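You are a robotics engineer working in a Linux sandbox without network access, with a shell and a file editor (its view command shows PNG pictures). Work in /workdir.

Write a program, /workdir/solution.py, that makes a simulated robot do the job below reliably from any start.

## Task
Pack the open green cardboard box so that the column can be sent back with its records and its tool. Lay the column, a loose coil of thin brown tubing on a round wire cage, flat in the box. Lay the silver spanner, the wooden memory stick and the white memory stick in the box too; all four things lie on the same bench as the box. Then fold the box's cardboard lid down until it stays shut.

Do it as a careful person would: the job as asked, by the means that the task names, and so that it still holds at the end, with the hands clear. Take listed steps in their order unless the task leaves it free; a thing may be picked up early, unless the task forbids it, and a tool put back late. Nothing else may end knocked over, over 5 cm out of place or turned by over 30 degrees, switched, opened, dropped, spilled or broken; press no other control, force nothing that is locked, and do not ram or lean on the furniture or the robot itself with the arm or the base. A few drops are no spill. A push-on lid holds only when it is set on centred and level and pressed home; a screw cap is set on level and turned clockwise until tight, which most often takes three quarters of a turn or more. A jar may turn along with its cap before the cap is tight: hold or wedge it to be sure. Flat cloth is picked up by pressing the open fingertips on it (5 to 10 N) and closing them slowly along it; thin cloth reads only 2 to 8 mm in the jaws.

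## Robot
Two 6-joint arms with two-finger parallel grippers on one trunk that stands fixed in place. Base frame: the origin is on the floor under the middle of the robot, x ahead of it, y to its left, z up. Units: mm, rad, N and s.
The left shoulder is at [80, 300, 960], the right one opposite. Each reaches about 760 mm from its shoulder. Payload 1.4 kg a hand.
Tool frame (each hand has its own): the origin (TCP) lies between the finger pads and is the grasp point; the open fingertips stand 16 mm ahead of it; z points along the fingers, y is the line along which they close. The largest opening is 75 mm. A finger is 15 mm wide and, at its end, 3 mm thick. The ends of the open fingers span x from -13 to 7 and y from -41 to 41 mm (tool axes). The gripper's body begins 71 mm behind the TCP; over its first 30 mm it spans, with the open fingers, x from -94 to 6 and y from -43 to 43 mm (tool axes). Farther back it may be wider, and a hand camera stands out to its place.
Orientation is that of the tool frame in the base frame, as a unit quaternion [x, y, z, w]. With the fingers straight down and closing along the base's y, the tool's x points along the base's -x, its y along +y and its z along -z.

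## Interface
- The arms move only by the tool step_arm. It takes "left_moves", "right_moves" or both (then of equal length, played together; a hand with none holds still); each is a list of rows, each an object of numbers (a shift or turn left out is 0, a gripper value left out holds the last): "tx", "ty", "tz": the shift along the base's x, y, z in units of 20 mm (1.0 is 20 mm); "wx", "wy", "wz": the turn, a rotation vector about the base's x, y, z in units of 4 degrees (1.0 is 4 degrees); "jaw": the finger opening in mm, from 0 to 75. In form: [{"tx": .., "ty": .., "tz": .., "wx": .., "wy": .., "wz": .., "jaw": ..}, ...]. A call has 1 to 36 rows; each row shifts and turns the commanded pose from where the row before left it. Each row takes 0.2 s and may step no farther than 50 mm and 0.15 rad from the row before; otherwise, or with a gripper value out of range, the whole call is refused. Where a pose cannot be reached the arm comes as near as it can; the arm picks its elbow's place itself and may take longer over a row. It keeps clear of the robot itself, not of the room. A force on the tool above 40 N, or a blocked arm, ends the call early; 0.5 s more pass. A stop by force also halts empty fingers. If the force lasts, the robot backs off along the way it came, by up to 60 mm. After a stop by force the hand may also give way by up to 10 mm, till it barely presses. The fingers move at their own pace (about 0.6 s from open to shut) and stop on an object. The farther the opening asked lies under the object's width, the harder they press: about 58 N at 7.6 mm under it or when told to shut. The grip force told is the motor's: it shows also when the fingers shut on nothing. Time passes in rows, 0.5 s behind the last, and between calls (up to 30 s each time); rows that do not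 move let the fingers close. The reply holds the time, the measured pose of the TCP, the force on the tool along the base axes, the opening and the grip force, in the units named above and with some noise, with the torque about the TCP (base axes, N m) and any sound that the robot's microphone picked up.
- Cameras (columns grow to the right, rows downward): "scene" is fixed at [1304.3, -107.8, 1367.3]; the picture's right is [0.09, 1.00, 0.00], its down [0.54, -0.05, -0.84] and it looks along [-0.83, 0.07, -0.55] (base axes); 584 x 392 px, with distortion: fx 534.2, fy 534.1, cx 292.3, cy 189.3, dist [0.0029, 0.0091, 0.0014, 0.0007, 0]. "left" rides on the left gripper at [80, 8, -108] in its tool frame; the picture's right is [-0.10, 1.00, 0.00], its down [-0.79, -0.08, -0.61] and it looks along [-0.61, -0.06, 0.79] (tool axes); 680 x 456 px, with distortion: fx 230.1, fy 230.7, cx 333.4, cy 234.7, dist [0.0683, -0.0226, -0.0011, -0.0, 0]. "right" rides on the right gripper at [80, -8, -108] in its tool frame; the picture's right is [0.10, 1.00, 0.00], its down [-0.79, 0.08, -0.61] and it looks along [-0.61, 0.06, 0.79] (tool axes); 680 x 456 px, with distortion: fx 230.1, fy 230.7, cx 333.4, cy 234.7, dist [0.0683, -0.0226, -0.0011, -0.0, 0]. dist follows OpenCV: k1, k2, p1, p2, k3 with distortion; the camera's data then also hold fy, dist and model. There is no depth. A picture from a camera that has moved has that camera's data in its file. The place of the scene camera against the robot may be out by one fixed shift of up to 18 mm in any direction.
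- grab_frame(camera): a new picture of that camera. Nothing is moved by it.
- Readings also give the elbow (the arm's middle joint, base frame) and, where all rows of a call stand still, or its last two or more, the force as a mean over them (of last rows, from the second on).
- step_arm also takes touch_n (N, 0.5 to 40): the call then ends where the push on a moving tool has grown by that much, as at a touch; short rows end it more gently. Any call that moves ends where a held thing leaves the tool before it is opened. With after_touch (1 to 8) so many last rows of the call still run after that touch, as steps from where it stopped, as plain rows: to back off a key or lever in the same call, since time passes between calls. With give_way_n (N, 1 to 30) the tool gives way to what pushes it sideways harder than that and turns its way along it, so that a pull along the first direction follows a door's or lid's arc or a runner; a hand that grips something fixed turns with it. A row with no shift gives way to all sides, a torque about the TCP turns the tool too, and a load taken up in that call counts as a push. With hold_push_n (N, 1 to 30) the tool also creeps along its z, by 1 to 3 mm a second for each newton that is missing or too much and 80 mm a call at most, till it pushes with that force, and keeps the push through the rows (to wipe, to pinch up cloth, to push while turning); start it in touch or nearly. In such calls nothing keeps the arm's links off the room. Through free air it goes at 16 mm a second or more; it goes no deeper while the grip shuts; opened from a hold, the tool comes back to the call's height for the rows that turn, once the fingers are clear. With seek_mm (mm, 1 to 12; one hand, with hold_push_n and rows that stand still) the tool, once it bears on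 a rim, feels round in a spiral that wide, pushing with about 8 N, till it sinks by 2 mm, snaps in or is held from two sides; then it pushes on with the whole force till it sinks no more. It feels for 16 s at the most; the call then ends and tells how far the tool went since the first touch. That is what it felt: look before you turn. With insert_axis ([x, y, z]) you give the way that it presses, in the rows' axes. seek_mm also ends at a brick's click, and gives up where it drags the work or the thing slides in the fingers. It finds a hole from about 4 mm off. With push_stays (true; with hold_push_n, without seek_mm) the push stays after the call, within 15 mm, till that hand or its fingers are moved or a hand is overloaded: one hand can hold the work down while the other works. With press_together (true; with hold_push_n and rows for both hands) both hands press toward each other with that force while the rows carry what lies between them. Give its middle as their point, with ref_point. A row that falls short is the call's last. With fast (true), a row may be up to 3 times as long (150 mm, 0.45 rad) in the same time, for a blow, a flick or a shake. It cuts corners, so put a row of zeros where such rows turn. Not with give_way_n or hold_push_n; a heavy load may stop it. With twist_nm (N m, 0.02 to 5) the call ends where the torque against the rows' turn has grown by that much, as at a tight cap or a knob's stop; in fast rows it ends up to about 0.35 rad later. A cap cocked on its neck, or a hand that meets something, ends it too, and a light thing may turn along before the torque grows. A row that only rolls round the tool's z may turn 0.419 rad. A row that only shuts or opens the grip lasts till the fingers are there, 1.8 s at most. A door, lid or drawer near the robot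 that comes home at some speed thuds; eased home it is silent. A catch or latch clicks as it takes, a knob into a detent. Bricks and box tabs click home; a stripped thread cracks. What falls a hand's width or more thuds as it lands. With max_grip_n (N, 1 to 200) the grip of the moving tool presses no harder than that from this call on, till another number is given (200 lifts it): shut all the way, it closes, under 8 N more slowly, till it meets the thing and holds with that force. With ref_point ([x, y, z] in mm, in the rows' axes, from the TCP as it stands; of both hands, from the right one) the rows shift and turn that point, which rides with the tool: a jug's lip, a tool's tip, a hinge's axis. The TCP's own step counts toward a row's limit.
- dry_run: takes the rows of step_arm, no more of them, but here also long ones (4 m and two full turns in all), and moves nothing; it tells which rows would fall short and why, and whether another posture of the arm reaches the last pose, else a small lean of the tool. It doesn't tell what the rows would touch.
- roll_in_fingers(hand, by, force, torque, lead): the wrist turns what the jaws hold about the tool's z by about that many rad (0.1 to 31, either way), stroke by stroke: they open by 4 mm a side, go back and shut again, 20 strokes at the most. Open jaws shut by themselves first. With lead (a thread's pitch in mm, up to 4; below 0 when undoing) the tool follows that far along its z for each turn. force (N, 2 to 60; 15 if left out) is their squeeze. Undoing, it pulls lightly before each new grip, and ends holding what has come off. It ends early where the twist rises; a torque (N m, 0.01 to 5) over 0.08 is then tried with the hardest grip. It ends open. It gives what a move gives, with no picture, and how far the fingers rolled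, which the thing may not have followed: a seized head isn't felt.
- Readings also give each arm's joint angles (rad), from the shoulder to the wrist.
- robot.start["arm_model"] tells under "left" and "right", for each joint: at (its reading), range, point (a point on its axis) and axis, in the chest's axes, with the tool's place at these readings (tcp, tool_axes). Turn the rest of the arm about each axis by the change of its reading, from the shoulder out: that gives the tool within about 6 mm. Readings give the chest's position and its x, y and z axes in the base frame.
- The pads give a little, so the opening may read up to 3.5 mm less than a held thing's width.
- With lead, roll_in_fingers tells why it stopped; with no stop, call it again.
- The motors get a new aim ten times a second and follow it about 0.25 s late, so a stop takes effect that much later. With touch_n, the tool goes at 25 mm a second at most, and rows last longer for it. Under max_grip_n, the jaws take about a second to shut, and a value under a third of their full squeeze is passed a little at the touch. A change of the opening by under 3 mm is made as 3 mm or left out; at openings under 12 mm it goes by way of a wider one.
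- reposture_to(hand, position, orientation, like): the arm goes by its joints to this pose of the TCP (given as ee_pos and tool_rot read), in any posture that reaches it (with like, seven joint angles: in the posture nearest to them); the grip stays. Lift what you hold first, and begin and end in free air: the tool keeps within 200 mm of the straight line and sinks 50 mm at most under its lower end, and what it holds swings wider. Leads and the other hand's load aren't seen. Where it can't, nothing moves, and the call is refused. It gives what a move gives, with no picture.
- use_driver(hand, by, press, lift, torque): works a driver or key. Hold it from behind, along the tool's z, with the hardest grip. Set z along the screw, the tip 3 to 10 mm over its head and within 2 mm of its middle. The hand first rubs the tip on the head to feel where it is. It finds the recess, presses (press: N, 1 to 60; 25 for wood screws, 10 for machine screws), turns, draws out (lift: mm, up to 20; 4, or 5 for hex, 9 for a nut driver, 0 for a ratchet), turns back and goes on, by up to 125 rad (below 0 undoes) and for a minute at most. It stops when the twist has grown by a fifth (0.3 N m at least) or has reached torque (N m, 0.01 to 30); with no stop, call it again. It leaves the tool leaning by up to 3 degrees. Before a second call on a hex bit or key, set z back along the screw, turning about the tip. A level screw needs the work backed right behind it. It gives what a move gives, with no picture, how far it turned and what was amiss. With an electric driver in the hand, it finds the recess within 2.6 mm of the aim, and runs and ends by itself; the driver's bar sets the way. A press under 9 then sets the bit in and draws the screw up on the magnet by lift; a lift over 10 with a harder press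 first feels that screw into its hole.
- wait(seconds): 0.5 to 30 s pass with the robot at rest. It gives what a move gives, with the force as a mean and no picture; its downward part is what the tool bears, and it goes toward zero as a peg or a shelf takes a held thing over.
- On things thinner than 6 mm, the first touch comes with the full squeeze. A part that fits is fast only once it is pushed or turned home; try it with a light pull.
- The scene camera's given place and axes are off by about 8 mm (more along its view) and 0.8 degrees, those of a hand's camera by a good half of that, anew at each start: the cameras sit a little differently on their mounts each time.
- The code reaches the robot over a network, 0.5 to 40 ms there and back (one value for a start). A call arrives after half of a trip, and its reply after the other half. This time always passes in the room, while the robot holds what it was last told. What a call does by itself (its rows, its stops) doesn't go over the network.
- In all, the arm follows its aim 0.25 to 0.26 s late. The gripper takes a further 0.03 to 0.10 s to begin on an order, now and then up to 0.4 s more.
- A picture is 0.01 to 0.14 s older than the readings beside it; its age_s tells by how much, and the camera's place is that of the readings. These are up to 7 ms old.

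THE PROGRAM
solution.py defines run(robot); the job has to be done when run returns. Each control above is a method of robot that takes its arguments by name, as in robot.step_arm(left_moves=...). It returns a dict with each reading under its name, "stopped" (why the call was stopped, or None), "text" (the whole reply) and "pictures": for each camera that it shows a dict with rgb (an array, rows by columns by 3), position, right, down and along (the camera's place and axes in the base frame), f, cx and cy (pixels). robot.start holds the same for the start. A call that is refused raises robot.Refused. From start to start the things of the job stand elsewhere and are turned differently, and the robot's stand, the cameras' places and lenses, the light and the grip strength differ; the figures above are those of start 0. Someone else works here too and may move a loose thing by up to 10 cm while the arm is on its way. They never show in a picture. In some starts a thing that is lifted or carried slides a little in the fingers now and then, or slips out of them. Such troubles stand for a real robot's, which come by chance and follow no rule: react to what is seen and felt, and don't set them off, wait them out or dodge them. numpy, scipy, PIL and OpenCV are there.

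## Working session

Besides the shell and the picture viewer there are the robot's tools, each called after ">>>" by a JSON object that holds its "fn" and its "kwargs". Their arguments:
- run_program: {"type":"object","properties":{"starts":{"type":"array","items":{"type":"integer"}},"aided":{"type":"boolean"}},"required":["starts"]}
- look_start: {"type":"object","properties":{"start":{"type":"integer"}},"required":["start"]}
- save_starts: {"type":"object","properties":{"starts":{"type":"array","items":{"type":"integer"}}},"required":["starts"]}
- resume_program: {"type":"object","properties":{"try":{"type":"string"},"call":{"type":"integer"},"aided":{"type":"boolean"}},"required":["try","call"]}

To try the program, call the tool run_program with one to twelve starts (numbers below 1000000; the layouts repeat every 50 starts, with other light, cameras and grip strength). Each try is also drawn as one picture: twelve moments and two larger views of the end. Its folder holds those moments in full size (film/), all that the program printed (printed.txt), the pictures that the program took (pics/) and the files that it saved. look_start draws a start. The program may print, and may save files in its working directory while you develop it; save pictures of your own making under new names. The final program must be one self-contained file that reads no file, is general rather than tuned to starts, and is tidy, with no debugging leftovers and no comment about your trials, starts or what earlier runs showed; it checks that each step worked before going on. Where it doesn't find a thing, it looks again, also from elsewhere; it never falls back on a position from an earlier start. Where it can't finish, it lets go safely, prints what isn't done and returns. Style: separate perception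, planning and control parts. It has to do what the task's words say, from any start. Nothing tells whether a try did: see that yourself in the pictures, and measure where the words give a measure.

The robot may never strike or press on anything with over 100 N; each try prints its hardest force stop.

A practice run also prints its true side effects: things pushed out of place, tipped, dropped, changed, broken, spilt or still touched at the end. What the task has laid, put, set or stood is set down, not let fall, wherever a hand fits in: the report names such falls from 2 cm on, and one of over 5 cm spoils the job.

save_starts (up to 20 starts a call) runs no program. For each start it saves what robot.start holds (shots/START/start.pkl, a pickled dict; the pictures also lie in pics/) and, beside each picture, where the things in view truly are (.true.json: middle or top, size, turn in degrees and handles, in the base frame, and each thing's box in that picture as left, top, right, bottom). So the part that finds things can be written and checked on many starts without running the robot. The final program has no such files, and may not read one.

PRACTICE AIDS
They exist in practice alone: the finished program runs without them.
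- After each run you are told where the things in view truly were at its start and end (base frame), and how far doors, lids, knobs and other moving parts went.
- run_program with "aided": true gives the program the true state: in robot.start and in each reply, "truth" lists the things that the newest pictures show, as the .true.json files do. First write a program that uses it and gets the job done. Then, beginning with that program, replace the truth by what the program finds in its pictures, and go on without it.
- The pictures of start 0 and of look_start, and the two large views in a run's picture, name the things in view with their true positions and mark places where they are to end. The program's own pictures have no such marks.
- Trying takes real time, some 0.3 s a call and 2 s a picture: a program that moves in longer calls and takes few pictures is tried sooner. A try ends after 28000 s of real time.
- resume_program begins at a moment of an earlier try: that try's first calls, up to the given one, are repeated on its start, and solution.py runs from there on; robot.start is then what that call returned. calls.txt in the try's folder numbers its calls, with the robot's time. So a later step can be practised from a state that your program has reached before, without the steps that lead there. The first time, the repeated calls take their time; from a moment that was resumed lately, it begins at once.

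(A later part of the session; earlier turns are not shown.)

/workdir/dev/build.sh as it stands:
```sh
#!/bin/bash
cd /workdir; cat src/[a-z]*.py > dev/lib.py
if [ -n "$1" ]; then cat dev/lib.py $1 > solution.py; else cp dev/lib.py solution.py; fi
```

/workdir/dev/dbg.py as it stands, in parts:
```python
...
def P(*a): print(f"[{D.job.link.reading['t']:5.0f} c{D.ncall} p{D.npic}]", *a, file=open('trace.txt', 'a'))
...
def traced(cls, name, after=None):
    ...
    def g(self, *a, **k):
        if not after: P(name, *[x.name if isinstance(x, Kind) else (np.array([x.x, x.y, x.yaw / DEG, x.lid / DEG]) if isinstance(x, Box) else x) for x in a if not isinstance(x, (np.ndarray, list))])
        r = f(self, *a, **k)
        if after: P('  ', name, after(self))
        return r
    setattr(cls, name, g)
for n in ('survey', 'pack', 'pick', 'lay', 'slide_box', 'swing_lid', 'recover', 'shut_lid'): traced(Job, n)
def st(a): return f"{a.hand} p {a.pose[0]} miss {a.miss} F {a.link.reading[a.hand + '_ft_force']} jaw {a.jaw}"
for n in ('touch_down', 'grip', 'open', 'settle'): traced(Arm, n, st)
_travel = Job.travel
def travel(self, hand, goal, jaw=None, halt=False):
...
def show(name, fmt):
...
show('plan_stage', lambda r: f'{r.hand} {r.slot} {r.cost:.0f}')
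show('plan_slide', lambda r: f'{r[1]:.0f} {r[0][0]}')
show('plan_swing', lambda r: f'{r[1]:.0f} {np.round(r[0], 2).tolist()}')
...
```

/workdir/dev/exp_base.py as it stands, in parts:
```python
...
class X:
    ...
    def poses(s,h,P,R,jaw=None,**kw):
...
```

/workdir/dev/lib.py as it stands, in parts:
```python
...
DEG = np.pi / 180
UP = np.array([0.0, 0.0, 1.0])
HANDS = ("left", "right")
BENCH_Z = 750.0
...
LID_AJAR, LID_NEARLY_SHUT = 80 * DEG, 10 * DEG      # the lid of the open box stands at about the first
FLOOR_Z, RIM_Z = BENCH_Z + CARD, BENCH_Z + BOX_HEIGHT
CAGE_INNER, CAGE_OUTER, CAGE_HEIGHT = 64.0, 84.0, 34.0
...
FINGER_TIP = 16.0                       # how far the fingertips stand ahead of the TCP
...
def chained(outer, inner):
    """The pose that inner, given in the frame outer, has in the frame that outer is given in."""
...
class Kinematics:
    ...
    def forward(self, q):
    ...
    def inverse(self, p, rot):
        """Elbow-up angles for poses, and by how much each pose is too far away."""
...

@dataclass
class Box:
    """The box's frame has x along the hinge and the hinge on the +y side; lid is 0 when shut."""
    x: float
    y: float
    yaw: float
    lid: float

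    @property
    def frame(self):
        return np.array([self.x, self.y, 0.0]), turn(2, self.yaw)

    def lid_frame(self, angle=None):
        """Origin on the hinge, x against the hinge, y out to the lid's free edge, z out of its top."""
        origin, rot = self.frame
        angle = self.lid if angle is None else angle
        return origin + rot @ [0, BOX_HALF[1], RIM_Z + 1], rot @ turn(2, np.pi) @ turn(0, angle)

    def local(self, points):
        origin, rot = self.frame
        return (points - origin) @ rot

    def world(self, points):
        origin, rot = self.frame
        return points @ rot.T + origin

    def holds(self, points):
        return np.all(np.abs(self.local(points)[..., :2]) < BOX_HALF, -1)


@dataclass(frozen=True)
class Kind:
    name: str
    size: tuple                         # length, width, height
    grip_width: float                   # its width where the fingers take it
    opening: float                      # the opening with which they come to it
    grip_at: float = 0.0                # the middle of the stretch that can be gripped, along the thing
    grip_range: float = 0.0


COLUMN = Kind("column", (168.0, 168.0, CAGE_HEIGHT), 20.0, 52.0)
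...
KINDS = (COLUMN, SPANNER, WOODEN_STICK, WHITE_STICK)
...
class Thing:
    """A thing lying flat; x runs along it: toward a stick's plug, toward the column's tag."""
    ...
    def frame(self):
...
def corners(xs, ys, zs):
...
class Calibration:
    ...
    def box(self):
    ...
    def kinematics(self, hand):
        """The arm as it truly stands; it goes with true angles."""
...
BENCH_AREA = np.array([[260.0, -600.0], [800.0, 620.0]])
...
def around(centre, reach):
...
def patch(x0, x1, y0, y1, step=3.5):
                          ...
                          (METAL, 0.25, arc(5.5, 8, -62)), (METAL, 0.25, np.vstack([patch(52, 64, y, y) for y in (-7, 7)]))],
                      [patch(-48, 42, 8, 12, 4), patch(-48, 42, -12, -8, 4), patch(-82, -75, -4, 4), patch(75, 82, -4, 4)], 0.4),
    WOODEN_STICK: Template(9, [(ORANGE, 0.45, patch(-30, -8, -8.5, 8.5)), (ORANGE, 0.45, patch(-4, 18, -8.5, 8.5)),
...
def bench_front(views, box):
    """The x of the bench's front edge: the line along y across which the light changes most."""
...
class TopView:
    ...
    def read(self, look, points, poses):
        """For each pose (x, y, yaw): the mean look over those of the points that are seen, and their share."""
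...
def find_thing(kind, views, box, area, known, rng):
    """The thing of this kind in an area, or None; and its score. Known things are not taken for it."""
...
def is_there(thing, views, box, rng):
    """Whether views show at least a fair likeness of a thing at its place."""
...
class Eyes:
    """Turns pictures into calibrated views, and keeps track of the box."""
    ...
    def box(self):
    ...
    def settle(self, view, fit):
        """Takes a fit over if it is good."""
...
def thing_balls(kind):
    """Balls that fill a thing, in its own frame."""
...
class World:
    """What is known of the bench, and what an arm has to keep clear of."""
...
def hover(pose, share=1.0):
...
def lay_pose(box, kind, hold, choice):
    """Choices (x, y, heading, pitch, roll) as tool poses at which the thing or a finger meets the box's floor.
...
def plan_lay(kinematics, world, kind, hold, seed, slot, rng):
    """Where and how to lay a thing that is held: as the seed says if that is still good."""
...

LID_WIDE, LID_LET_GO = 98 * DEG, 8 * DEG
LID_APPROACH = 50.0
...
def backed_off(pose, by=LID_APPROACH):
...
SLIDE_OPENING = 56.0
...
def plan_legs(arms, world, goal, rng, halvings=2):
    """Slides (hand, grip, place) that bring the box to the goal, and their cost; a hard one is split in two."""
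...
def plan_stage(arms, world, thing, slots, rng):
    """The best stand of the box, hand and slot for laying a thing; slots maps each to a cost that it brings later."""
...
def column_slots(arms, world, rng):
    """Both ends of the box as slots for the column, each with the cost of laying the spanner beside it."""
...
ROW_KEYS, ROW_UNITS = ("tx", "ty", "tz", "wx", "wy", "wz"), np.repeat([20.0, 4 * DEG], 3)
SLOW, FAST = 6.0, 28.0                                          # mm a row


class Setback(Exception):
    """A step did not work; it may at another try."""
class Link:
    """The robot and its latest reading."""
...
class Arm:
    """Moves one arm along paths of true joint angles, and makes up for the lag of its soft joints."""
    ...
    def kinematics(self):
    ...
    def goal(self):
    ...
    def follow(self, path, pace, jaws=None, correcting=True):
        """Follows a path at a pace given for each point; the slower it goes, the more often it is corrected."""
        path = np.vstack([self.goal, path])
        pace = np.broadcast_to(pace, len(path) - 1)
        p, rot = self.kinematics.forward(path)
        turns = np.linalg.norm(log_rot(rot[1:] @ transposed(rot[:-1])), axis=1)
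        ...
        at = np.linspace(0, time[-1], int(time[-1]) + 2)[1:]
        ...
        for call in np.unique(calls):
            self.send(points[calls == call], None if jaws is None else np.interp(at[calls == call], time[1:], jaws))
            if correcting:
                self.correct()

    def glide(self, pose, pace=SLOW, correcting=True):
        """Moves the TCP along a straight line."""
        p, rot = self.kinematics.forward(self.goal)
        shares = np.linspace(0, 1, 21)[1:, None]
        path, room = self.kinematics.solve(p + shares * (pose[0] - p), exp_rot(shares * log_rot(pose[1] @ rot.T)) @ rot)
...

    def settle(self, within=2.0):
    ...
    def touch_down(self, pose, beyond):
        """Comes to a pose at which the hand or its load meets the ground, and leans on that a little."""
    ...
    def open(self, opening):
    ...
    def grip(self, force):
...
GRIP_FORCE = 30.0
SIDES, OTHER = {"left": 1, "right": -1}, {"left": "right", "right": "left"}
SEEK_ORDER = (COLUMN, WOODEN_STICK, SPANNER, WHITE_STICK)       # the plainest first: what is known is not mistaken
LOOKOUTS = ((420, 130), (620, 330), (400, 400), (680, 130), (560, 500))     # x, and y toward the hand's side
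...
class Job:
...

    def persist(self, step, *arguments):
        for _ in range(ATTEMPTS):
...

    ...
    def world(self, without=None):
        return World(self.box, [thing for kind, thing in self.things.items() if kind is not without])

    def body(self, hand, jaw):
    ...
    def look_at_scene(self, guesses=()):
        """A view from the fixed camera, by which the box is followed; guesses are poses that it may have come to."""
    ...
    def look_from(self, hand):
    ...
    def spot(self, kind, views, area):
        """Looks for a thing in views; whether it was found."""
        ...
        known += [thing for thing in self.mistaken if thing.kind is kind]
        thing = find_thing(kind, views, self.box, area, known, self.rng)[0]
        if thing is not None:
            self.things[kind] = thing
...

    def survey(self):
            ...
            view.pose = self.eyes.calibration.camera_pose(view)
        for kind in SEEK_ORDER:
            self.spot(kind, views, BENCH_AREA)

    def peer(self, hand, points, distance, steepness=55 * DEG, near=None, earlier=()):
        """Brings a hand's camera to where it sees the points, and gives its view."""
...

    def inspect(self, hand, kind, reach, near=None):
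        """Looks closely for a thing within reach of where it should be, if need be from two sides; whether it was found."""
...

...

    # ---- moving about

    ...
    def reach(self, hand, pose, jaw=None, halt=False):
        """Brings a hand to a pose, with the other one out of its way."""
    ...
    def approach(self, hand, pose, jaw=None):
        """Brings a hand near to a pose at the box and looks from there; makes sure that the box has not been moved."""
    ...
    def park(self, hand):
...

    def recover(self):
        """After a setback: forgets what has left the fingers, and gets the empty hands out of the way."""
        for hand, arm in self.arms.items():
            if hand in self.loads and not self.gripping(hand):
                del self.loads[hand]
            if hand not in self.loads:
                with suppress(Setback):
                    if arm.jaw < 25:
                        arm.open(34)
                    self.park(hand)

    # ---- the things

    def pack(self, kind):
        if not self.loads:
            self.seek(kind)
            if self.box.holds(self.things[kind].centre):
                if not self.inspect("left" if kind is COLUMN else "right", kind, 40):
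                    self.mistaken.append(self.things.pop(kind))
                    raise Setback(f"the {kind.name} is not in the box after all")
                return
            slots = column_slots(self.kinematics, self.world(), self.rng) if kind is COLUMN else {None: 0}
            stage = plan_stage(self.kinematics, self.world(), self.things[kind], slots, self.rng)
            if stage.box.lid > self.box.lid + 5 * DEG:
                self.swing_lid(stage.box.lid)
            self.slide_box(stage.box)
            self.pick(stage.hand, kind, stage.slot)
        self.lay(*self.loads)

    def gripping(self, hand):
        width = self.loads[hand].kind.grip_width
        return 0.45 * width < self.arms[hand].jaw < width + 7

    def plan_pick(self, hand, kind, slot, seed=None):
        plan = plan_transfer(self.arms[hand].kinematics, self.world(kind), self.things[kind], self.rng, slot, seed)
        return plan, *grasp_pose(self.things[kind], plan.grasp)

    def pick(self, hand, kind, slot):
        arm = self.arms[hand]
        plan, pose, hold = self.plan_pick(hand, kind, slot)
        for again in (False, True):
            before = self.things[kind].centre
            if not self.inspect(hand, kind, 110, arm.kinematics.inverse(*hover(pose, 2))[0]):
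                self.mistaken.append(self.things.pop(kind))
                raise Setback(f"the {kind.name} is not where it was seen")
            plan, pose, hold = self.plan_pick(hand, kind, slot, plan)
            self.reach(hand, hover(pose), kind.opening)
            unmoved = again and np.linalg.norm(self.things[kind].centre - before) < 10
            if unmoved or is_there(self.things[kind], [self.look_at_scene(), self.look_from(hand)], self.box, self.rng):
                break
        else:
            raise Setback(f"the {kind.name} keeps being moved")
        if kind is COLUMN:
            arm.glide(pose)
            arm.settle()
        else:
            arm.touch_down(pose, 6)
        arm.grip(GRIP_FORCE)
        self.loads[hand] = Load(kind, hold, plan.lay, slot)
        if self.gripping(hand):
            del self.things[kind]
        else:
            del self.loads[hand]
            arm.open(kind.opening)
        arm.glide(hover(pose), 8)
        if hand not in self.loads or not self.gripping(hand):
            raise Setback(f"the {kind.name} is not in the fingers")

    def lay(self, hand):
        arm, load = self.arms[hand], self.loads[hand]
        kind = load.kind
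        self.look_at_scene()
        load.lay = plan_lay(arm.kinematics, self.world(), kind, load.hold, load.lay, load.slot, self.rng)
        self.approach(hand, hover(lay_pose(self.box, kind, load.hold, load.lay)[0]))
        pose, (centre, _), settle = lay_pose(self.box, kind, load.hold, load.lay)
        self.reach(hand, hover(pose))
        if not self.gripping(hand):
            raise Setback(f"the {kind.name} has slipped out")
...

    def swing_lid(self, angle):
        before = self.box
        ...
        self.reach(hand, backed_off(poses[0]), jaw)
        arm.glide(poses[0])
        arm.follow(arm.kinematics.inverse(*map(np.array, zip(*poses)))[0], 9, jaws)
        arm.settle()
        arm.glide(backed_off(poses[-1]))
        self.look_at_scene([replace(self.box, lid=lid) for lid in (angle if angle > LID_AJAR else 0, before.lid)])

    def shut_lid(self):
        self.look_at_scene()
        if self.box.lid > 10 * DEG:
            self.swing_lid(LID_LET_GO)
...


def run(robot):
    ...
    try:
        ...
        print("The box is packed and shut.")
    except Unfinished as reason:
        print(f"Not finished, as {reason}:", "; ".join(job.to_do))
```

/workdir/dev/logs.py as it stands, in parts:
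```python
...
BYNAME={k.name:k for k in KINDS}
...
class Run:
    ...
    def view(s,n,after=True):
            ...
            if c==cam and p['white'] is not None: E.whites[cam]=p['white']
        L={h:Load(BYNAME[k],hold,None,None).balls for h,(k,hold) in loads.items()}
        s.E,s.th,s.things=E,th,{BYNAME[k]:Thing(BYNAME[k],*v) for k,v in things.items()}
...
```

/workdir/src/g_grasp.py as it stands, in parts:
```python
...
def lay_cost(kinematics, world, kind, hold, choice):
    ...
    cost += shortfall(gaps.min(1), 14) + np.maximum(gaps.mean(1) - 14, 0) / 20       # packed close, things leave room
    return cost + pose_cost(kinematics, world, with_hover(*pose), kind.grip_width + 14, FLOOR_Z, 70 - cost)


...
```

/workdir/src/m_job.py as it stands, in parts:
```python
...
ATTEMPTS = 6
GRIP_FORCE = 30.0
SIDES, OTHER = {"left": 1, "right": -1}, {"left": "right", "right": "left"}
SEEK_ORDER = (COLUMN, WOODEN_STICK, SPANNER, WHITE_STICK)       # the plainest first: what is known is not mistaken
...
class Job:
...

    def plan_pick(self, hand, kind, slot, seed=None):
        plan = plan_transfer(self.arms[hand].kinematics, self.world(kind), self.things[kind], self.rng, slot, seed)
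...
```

```bash
cd /workdir; python - <<'E'
def sub(p,a,b):
    s=open(p).read(); assert s.count(a)==1,(p,a,s.count(a)); open(p,'w').write(s.replace(a,b))
def between(p,a,b,new):
    s=open(p).read(); i=s.index(a); j=s.index(b,i) if b else len(s); open(p,'w').write(s[:i]+new+s[j:])
k='src/k_control.py'
sub(k,"""SLOW, FAST = 6.0, 28.0                                          # mm a row
""","""SLOW, FAST = 6.0, 28.0                                          # mm a row
HELD_UP = 17.0                                                  # so far off its path, the hand has met something
""")
sub(k,'''    @property
    def jaw(self):''','''    @property
    def goal_pose(self):
        return self.kinematics.forward(self.goal)

    @property
    def jaw(self):''')
sub(k,"""            if correcting:
                self.correct()
""","""            if correcting and np.linalg.norm(self.miss) > HELD_UP:
                self.wanted, self.bias = self.read_angles, 0.5 * self.bias
                raise Setback(f"the {self.hand} arm is held up")
            if correcting:
                self.correct()
""")
sub(k,"        p, rot = self.kinematics.forward(self.goal)\n        shares","        p, rot = self.goal_pose\n        shares")
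sub('src/h_lid.py',"98 * DEG, 8 * DEG","98 * DEG, 6 * DEG")
m='src/m_job.py'
between(m,'@dataclass\nclass Load','    def persist(','''@dataclass
class Load:
    """What a hand holds, its pose in the tool frame, the tool's pose when it was taken, and where it is to be laid."""
    kind: Kind
    hold: tuple
    source: tuple
    lay: np.ndarray
    slot: tuple

    @property
    def balls(self):
        balls = thing_balls(self.kind)
        return np.column_stack([balls[:, :3] @ self.hold[1].T + self.hold[0], balls[:, 3]])


class Job:
    def __init__(self, robot):
        self.rng = np.random.default_rng(0)
        self.link, self.eyes = Link(robot), Eyes(robot.start)
        self.arms = {hand: Arm(hand, self.link, self.eyes.calibration) for hand in HANDS}
        self.front = 0.0                        # the x of the bench's edge
        self.things, self.loads = {}, {}        # things that lie somewhere, by kind; things that are held, by hand
        self.mistaken = []                      # things that a close look did not find
        self.left_in_box = set()                # kinds that last left the fingers over the box's floor
        self.way_home = np.zeros(4)             # what has to be added to the box's pose to undo its slides
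        self.to_do = [f"the {kind.name} is not in the box" for kind in KINDS] + ["the lid is not shut"]

    def run(self):
        self.persist(self.survey)
        for kind in KINDS:
            self.persist(self.pack, kind)
            self.to_do.pop(0)
        self.persist(self.put_box_back)
        self.persist(self.shut_lid)
        self.to_do.pop(0)

    def give_up(self):
        """Leaves nothing in the hands, the box in its place and the arms out of the way."""
        for step in (self.put_load_back, self.put_box_back):
            with suppress(Unfinished):
                self.persist(step)
        self.recover()

''')
sub(m,"""        return World(self.box, [thing for kind, thing in self.things.items() if kind is not without])
""","""        things = [thing for kind, thing in self.things.items() if kind is not without]
        return World(self.box, things, self.front, Box(*astuple(self.box) + self.way_home))
""")
sub(m,"""        thing = find_thing(kind, views, self.box, area, known, self.rng)[0]
""","""        area = np.maximum(area, [self.front - (CAGE_OUTER if kind is COLUMN else 0), -np.inf])
        thing = find_thing(kind, views, self.box, area, known, self.rng)[0]
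""")
sub(m,"""        for kind in SEEK_ORDER:
            self.spot(kind, views, BENCH_AREA)
""","""        self.front = bench_front(views, self.box)
        for kind in SEEK_ORDER:
            self.spot(kind, views, BENCH_AREA)
""")
between(m,'    def inspect(','    # ---- moving about','''    def inspect(self, kind, reach, hand=None, near=None):
        """Looks closely for a thing within reach of where it should be, if need be from two sides; whether it was found."""
        thing, earlier = self.things[kind], []
        hand = hand or ("left" if thing.centre[1] > 0 else "right")
        points = thing_balls(kind)[:, :3] @ thing.frame[1].T + thing.centre + 5 * UP
        for distance in (170, 220):
            view = self.peer(hand, points, distance + kind.size[0] / 3, near=near, earlier=earlier)
            if self.spot(kind, [view], around(self.things[kind].centre, reach + kind.size[0] / 2)):
                return True
            earlier.append(self.arms[hand].angles)
        self.mistaken.append(self.things.pop(kind))
        return False

    def seek(self, kind):
        """Looks for a thing near where it was, else anywhere on the bench, else from other places; whether it was found."""
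        views = [self.look_at_scene()] + [self.look_from(hand) for hand in HANDS]
        loose = [each for each in SEEK_ORDER if each in self.things and (each is kind or not self.box.holds(self.things[each].centre))]
        seen = [each for each in loose if self.spot(each, views, around(self.things[each].centre, 120 + each.size[0] / 2))]
        if kind in seen or (kind in self.things and self.inspect(kind, 120)) or self.spot(kind, views, BENCH_AREA):
            return True
        for hand in sorted(HANDS, reverse=kind is not COLUMN):
            for x, y in ((self.box.x, self.box.y * SIDES[hand]), *LOOKOUTS):
                view = self.peer(hand, corners((x - 50, x + 50), np.array([y - 50, y + 50]) * SIDES[hand], [FLOOR_Z + 5]), 260)
                if self.spot(kind, [view], BENCH_AREA):
                    return True
        self.mistaken.clear()
        return False

''')
between(m,'    def recover(','    def gripping(','''    def recover(self):
        """After a setback: notes what has left the fingers, and gets the empty hands out of the way."""
        for hand, arm in self.arms.items():
            if hand in self.loads and not self.gripping(hand):
                self.note_release(hand)
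            with suppress(Setback):
                if hand not in self.loads and arm.jaw < 25:
                    arm.open(34)
                if arm.pose[0][2] < FLOOR_Z + CAGE_HEIGHT + FINGER_TIP:
                    arm.glide(hover(arm.goal_pose))
                if hand not in self.loads:
                    self.park(hand)

    # ---- the things

    def pack(self, kind):
        if not self.loads:
            if not self.seek(kind):
                if kind in self.left_in_box:
                    print(f"The {kind.name} left the fingers in the box and is nowhere else, but it is hidden.")
                    return
                raise Setback(f"the {kind.name} is not to be found")
            if self.box.holds(self.things[kind].centre):
                return self.check_packed(kind)
            slots = column_slots(self.kinematics, self.world(), self.rng) if kind is COLUMN else {None: 0}
            stage = plan_stage(self.kinematics, self.world(), self.things[kind], slots, self.rng)
            if stage.box.lid > self.box.lid + 5 * DEG:
                self.swing_lid(stage.box.lid)
            self.slide_box(stage.box)
            self.pick(stage.hand, kind, stage.slot)
        hand, = self.loads
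        self.lay(hand)
        return self.check_packed(kind, hand)

    def check_packed(self, kind, hand=None):
        if not (self.inspect(kind, 40, hand) and self.box.holds(self.things[kind].centre)):
            raise Setback(f"the {kind.name} is not seen lying in the box")

    def note_release(self, hand):
        """Takes the hand's load to lie below where it last was."""
        load = self.loads.pop(hand)
        centre, rot = chained(self.arms[hand].pose, load.hold)
        inside = self.box.holds(centre)
        centre[2] = (FLOOR_Z if inside else BENCH_Z) + load.kind.size[2] / 2
        self.things[load.kind] = Thing(load.kind, centre, np.arctan2(rot[1, 0], rot[0, 0]))
        self.left_in_box = {load.kind} if inside else set()

''')
between(m,'    def pick(','    def swing_lid(','''    def pick(self, hand, kind, slot):
        arm = self.arms[hand]
        plan, pose, hold = self.plan_pick(hand, kind, slot)
        for again in (False, True):
            before = self.things[kind].centre
            if not self.inspect(kind, 110, hand, arm.kinematics.inverse(*hover(pose, 2))[0]):
                raise Setback(f"the {kind.name} is not where it was seen")
            plan, pose, hold = self.plan_pick(hand, kind, slot, plan)
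            if plan.cost > planned + 15:
                raise Setback(f"the {kind.name} lies less handily than it did")
            self.reach(hand, hover(pose), kind.opening)
            unmoved = again and np.linalg.norm(self.things[kind].centre - before) < 10
            if unmoved or is_there(self.things[kind], [self.look_at_scene(), self.look_from(hand)], self.box, self.rng):
                break
        else:
            raise Setback(f"the {kind.name} keeps being moved")
        if kind is COLUMN:
            arm.glide(pose)
            arm.settle()
        else:
            arm.touch_down(pose, 6)
        arm.grip(GRIP_FORCE)
        self.loads[hand] = Load(kind, hold, pose, plan.lay, slot)
        del self.things[kind]
        self.check_grip(hand)
        arm.glide(hover(pose), 8)
        self.check_grip(hand)

    def check_grip(self, hand):
        if not self.gripping(hand):
            raise Setback(f"the {self.loads[hand].kind.name} is not in the fingers")

    def lay(self, hand):
        arm, load = self.arms[hand], self.loads[hand]
        self.look_at_scene()
        load.lay = plan_lay(arm.kinematics, self.world(), load.kind, load.hold, load.lay, load.slot, self.rng)
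        self.approach(hand, hover(lay_pose(self.box, load.kind, load.hold, load.lay)[0]))
        self.set_down(hand, lay_pose(self.box, load.kind, load.hold, load.lay)[0])

    def set_down(self, hand, pose):
        arm = self.arms[hand]
        self.reach(hand, hover(pose))
        self.check_grip(hand)
        arm.touch_down(pose, 3)
        arm.open(self.loads[hand].kind.grip_width + 14)
        self.note_release(hand)
        arm.glide(hover(pose))

    def put_load_back(self):
        for hand, load in list(self.loads.items()):
            self.set_down(hand, load.source)

    # ---- the box and its lid

    def slide_box(self, goal):
        if np.hypot(goal.x - self.box.x, goal.y - self.box.y) > 15 or abs(goal.yaw - self.box.yaw) > 5 * DEG:
            for leg in plan_legs(self.kinematics, self.world(), goal, self.rng)[0]:
                self.slide_leg(*leg)

    def slide_leg(self, hand, grip, goal):
        arm, before = self.arms[hand], self.box
        self.approach(hand, chained(self.box.frame, grip), SLIDE_OPENING)
        self.reach(hand, chained(self.box.frame, grip), SLIDE_OPENING)
        arm.settle()
        try:
            arm.grip(GRIP_FORCE)
            frames = [between(self.box, goal, share).frame for share in np.linspace(0, 1, 30)[1:]]
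            arm.follow(arm.kinematics.inverse(*chained(tuple(map(np.array, zip(*frames))), grip))[0], SLOW)
            arm.settle()
        finally:
            arm.open(SLIDE_OPENING)
            self.look_at_scene([replace(goal, lid=before.lid), between(before, goal, 0.5), before])
            self.way_home[:3] += np.subtract(astuple(before), astuple(self.box))[:3]
        if np.hypot(goal.x - self.box.x, goal.y - self.box.y) > 30 or abs(goal.yaw - self.box.yaw) > 12 * DEG:
            raise Setback("the box has not come along")

    def put_box_back(self):
        for _ in range(3):
            self.look_at_scene()
            if np.hypot(*self.way_home[:2]) < 30 and abs(self.way_home[2]) < 15 * DEG:
                return
            self.slide_box(self.world().home)
        raise Setback("the box does not go back to its place")

''')
sub(m,"""        plan, pose, hold = self.plan_pick(hand, kind, slot)
        for again""","""        plan, pose, hold = self.plan_pick(hand, kind, slot)
        planned = plan.cost
        for again""")
sub(m,"""        arm.glide(poses[0])
        arm.follow(arm.kinematics.inverse(*map(np.array, zip(*poses)))[0], 9, jaws)
        arm.settle()
        arm.glide(backed_off(poses[-1]))
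        self.look_at_scene([replace(self.box, lid=lid) for lid in (angle if angle > LID_AJAR else 0, before.lid)])
""","""        try:
            arm.glide(poses[0])
            arm.follow(arm.kinematics.inverse(*map(np.array, zip(*poses)))[0], 9, jaws)
            arm.settle()
        finally:
            arm.glide(backed_off(arm.goal_pose))
            self.look_at_scene([replace(self.box, lid=lid) for lid in {0, max(angle, before.lid), before.lid}])
""")
sub(m,"if self.box.lid > 10 * DEG:","if self.box.lid > LID_NEARLY_SHUT:")
sub(m,"""    except Unfinished as reason:
""","""    except Unfinished as reason:
        job.give_up()
""")
sub('src/d2_things.py',"patch(75, 82, -4, 4)], 0.4)","patch(75, 82, -4, 4)], 0.45)")
d='dev/dbg.py'
sub(d,"'slide_box', 'swing_lid', 'recover'","'slide_leg', 'swing_lid', 'recover'")
sub(d,"show('plan_slide', lambda r: f'{r[1]:.0f} {r[0][0]}')","show('plan_legs', lambda r: f'{r[1]:.0f} {[(l[0], l[1][0]) for l in r[0]]}')")
sub(d,"if not isinstance(x, (np.ndarray, list))]","if not isinstance(x, (np.ndarray, list)) and not (isinstance(x, tuple) and isinstance(x[0], np.ndarray))]")
sub(d,"_travel = Job.travel","""_correct = Arm.correct
def correct(self):
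    if np.linalg.norm(self.miss) > 10: P('   BIGMISS', st(self))
    _correct(self)
Arm.correct = correct
_travel = Job.travel""")
sub('dev/logs.py',"Load(BYNAME[k],hold,None,None)","Load(BYNAME[k],hold,None,None,None)")
E
dev/build.sh dev/dbg.py; python -c "import ast;ast.parse(open('solution.py').read())"; python -m pyflakes dev/lib.py 2>&1 | head; cat dev/feas6.out | cut -c1-220
```

```text
python3.13: No module named pyflakes
 0 600, -25, -22:  | l 2+4 | r 4+3 | r 4+3 | r 0+1  13s
```

```bash
cd /workdir; python - <<'E'
def sub(p,a,b):
    s=open(p).read(); assert s.count(a)==1,(p,a,s.count(a)); open(p,'w').write(s.replace(a,b))
def between(p,a,b,new):
    s=open(p).read(); i=s.index(a); j=s.index(b,i) if b else len(s); open(p,'w').write(s[:i]+new+s[j:])
m='src/m_job.py'
between(m,'    def recover(','    # ---- the things','''    def recover(self):
        """After a setback: notes what has left the fingers, and gets the empty hands out of the way."""
        for hand, arm in self.arms.items():
            with suppress(Setback):
                if hand in self.loads and arm.jaw < EMPTY_JAW:
                    self.release(hand)
                if arm.pose[0][2] < FLOOR_Z + CAGE_HEIGHT + 2 * FINGER_TIP:
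                    arm.glide(hover(arm.goal_pose))
                if hand not in self.loads:
                    self.park(hand)

''')
between(m,'    def note_release(','    def plan_pick(','''    def release(self, hand):
        """Opens the fingers, and takes their load to lie below where it last was."""
        arm, load = self.arms[hand], self.loads.pop(hand)
        centre, rot = chained(arm.pose, load.hold)
        inside = self.box.holds(centre)
        centre[2] = (FLOOR_Z if inside else BENCH_Z) + load.kind.size[2] / 2
        self.things[load.kind] = Thing(load.kind, centre, np.arctan2(rot[1, 0], rot[0, 0]))
        self.left_in_box = {load.kind} if inside else set()
        arm.open(min(max(arm.jaw, load.kind.grip_width) + RELEASE, 75))

''')
sub(m,"""        del self.things[kind]
        self.check_grip(hand)
        arm.glide""","""        del self.things[kind]
        if not 0.7 * kind.grip_width < arm.jaw < kind.grip_width + 5:
            self.release(hand)
            raise Setback(f"the fingers have missed the {kind.name}")
        arm.glide""")
sub(m,"""        if not self.gripping(hand):
            raise Setback(f"the {self.loads[hand].kind.name} is not in the fingers")""","""        if self.arms[hand].jaw < EMPTY_JAW:
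            raise Setback(f"the {self.loads[hand].kind.name} has slipped out")""")
sub(m,"""        arm.open(self.loads[hand].kind.grip_width + 14)
        self.note_release(hand)
""","""        self.release(hand)
""")
sub(m,"GRIP_FORCE = 30.0\n","GRIP_FORCE, EMPTY_JAW = 30.0, 2.0\n")
sub('src/g_grasp.py',"kind.grip_width + 14, FLOOR_Z","kind.grip_width + RELEASE, FLOOR_Z")
sub('src/g_grasp.py',"PINCH =","RELEASE = 14.0                          # by so much the fingers open to let go\nPINCH =")
E
dev/build.sh dev/dbg.py; grep -h ' grip ' runs/012*/trace.txt | awk '{print $NF}' | sort -n | tr '\n' ' '; sleep 420; cat dev/feas6.out | cut -c1-220
```

```text
1.6 1.6 2.8 2.9 2.9 10.2 10.2 10.2 11.2 11.2 12.0 17.7 18.1 18.2 18.3 18.3 18.8 19.2 19.2 19.9 20.1 20.1 20.1 20.1  0 600, -25, -22:  | l 2+4 | r 4+3 | r 4+3 | r 0+1  13s
 1 659,  25,  85:  | W [-80,70,-75] 2:8 l 1+1 | r 17+8 (g 598 pitch 35 roll 8 room 0.23 gap 40#62) | l 5+2 | [-136,-65,-55] 1:0 r 1+7 back 1:8  125s
 2 576,   3,  90:  | W [-30,10,20] 1:3 l 0+8 | [-86,7,-35] 2:5 r 2+2 | r 1+1 | r 0+1 back 1:6  123s
 3 508,  13,-120:  | l 0+4 | r 2+3 | r 5+2 | r 0+1  11s
 4 536,  37,  34:  | [-20,0,-55] 1:0 l 3+2 | r 2+4 | r 2+2 | r 1+2 back 1:0  38s
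 5 572,  24, 155:  | l 1+1 | [-20,0,35] 1:0 r 3+6 | r 1+4 | W r 3+3 back 1:0  67s
 6 507,   1,  74:  | [-10,20,-100] 2:5 l 1+2 | r 3+3 | r 1+3 | r 0+2 back 2:5  89s
 7 550,  -2,  89:  | W [0,0,20] 1:0 l 1+9 (l settle 12 tilt [-0.3 -8.1] at [49.1  9.2] room 0.84 gap 15#43) | [25,22,-15] 2:8 r 22+14 (g 643 pitch 37 roll 13 room 0.26 gap 39#62) (l settle 12 tilt [-9.3  2.6] at [-67.2 -
 8 634, 111,  -2:  | W l 1+1 | [-115,-81,0] 1:0 r 6+5 | r 3+3 | r 0+0 back 1:0  31s
 9 555, -19, -16:  | W l 1+2 | r 1+2 | r 2+2 | r 0+0  14s
10 522, -20,  87:  | W [-32,60,35] 1:0 l 0+3 | [-42,60,-20] 1:0 r 0+3 | r 1+2 | r 0+1 back 1:0  84s
11 578,  -4, -99:  | l 0+5 | r 2+3 | r 2+3 | r 0+2  14s
12 557,  28,   3:  | W l 1+1 | r 1+2 | r 2+3 | r 0+1  16s
13 613,  43,  82:  | [-120,0,-100] 2:7 l 0+3 | r 3+3 | r 1+3 | r 1+2 back 2:7  109s
14 572, -31,  81:  | W [-20,0,20] 1:2 l 0+8 | [-72,11,0] 1:0 r 1+7 | r 1+6 | r 0+2 back 1:0  121s
15 596,  44, 173:  | l 1+3 | [-96,-54,20] 1:0 r 2+2 | r 2+6 | r 1+3 back 1:0  41s
16 591,-100,-134:  | [-91,140,0] 1:0 l 0+3 | r 3+2 | r 2+2 | r 0+5 back 1:0  22s
```

```bash
cd /workdir; sed -i 's/EMPTY_JAW = 30.0, 2.0/EMPTY_JAW = 30.0, 1.2/' src/m_job.py; dev/build.sh dev/dbg.py
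```

```text
(no output)
```

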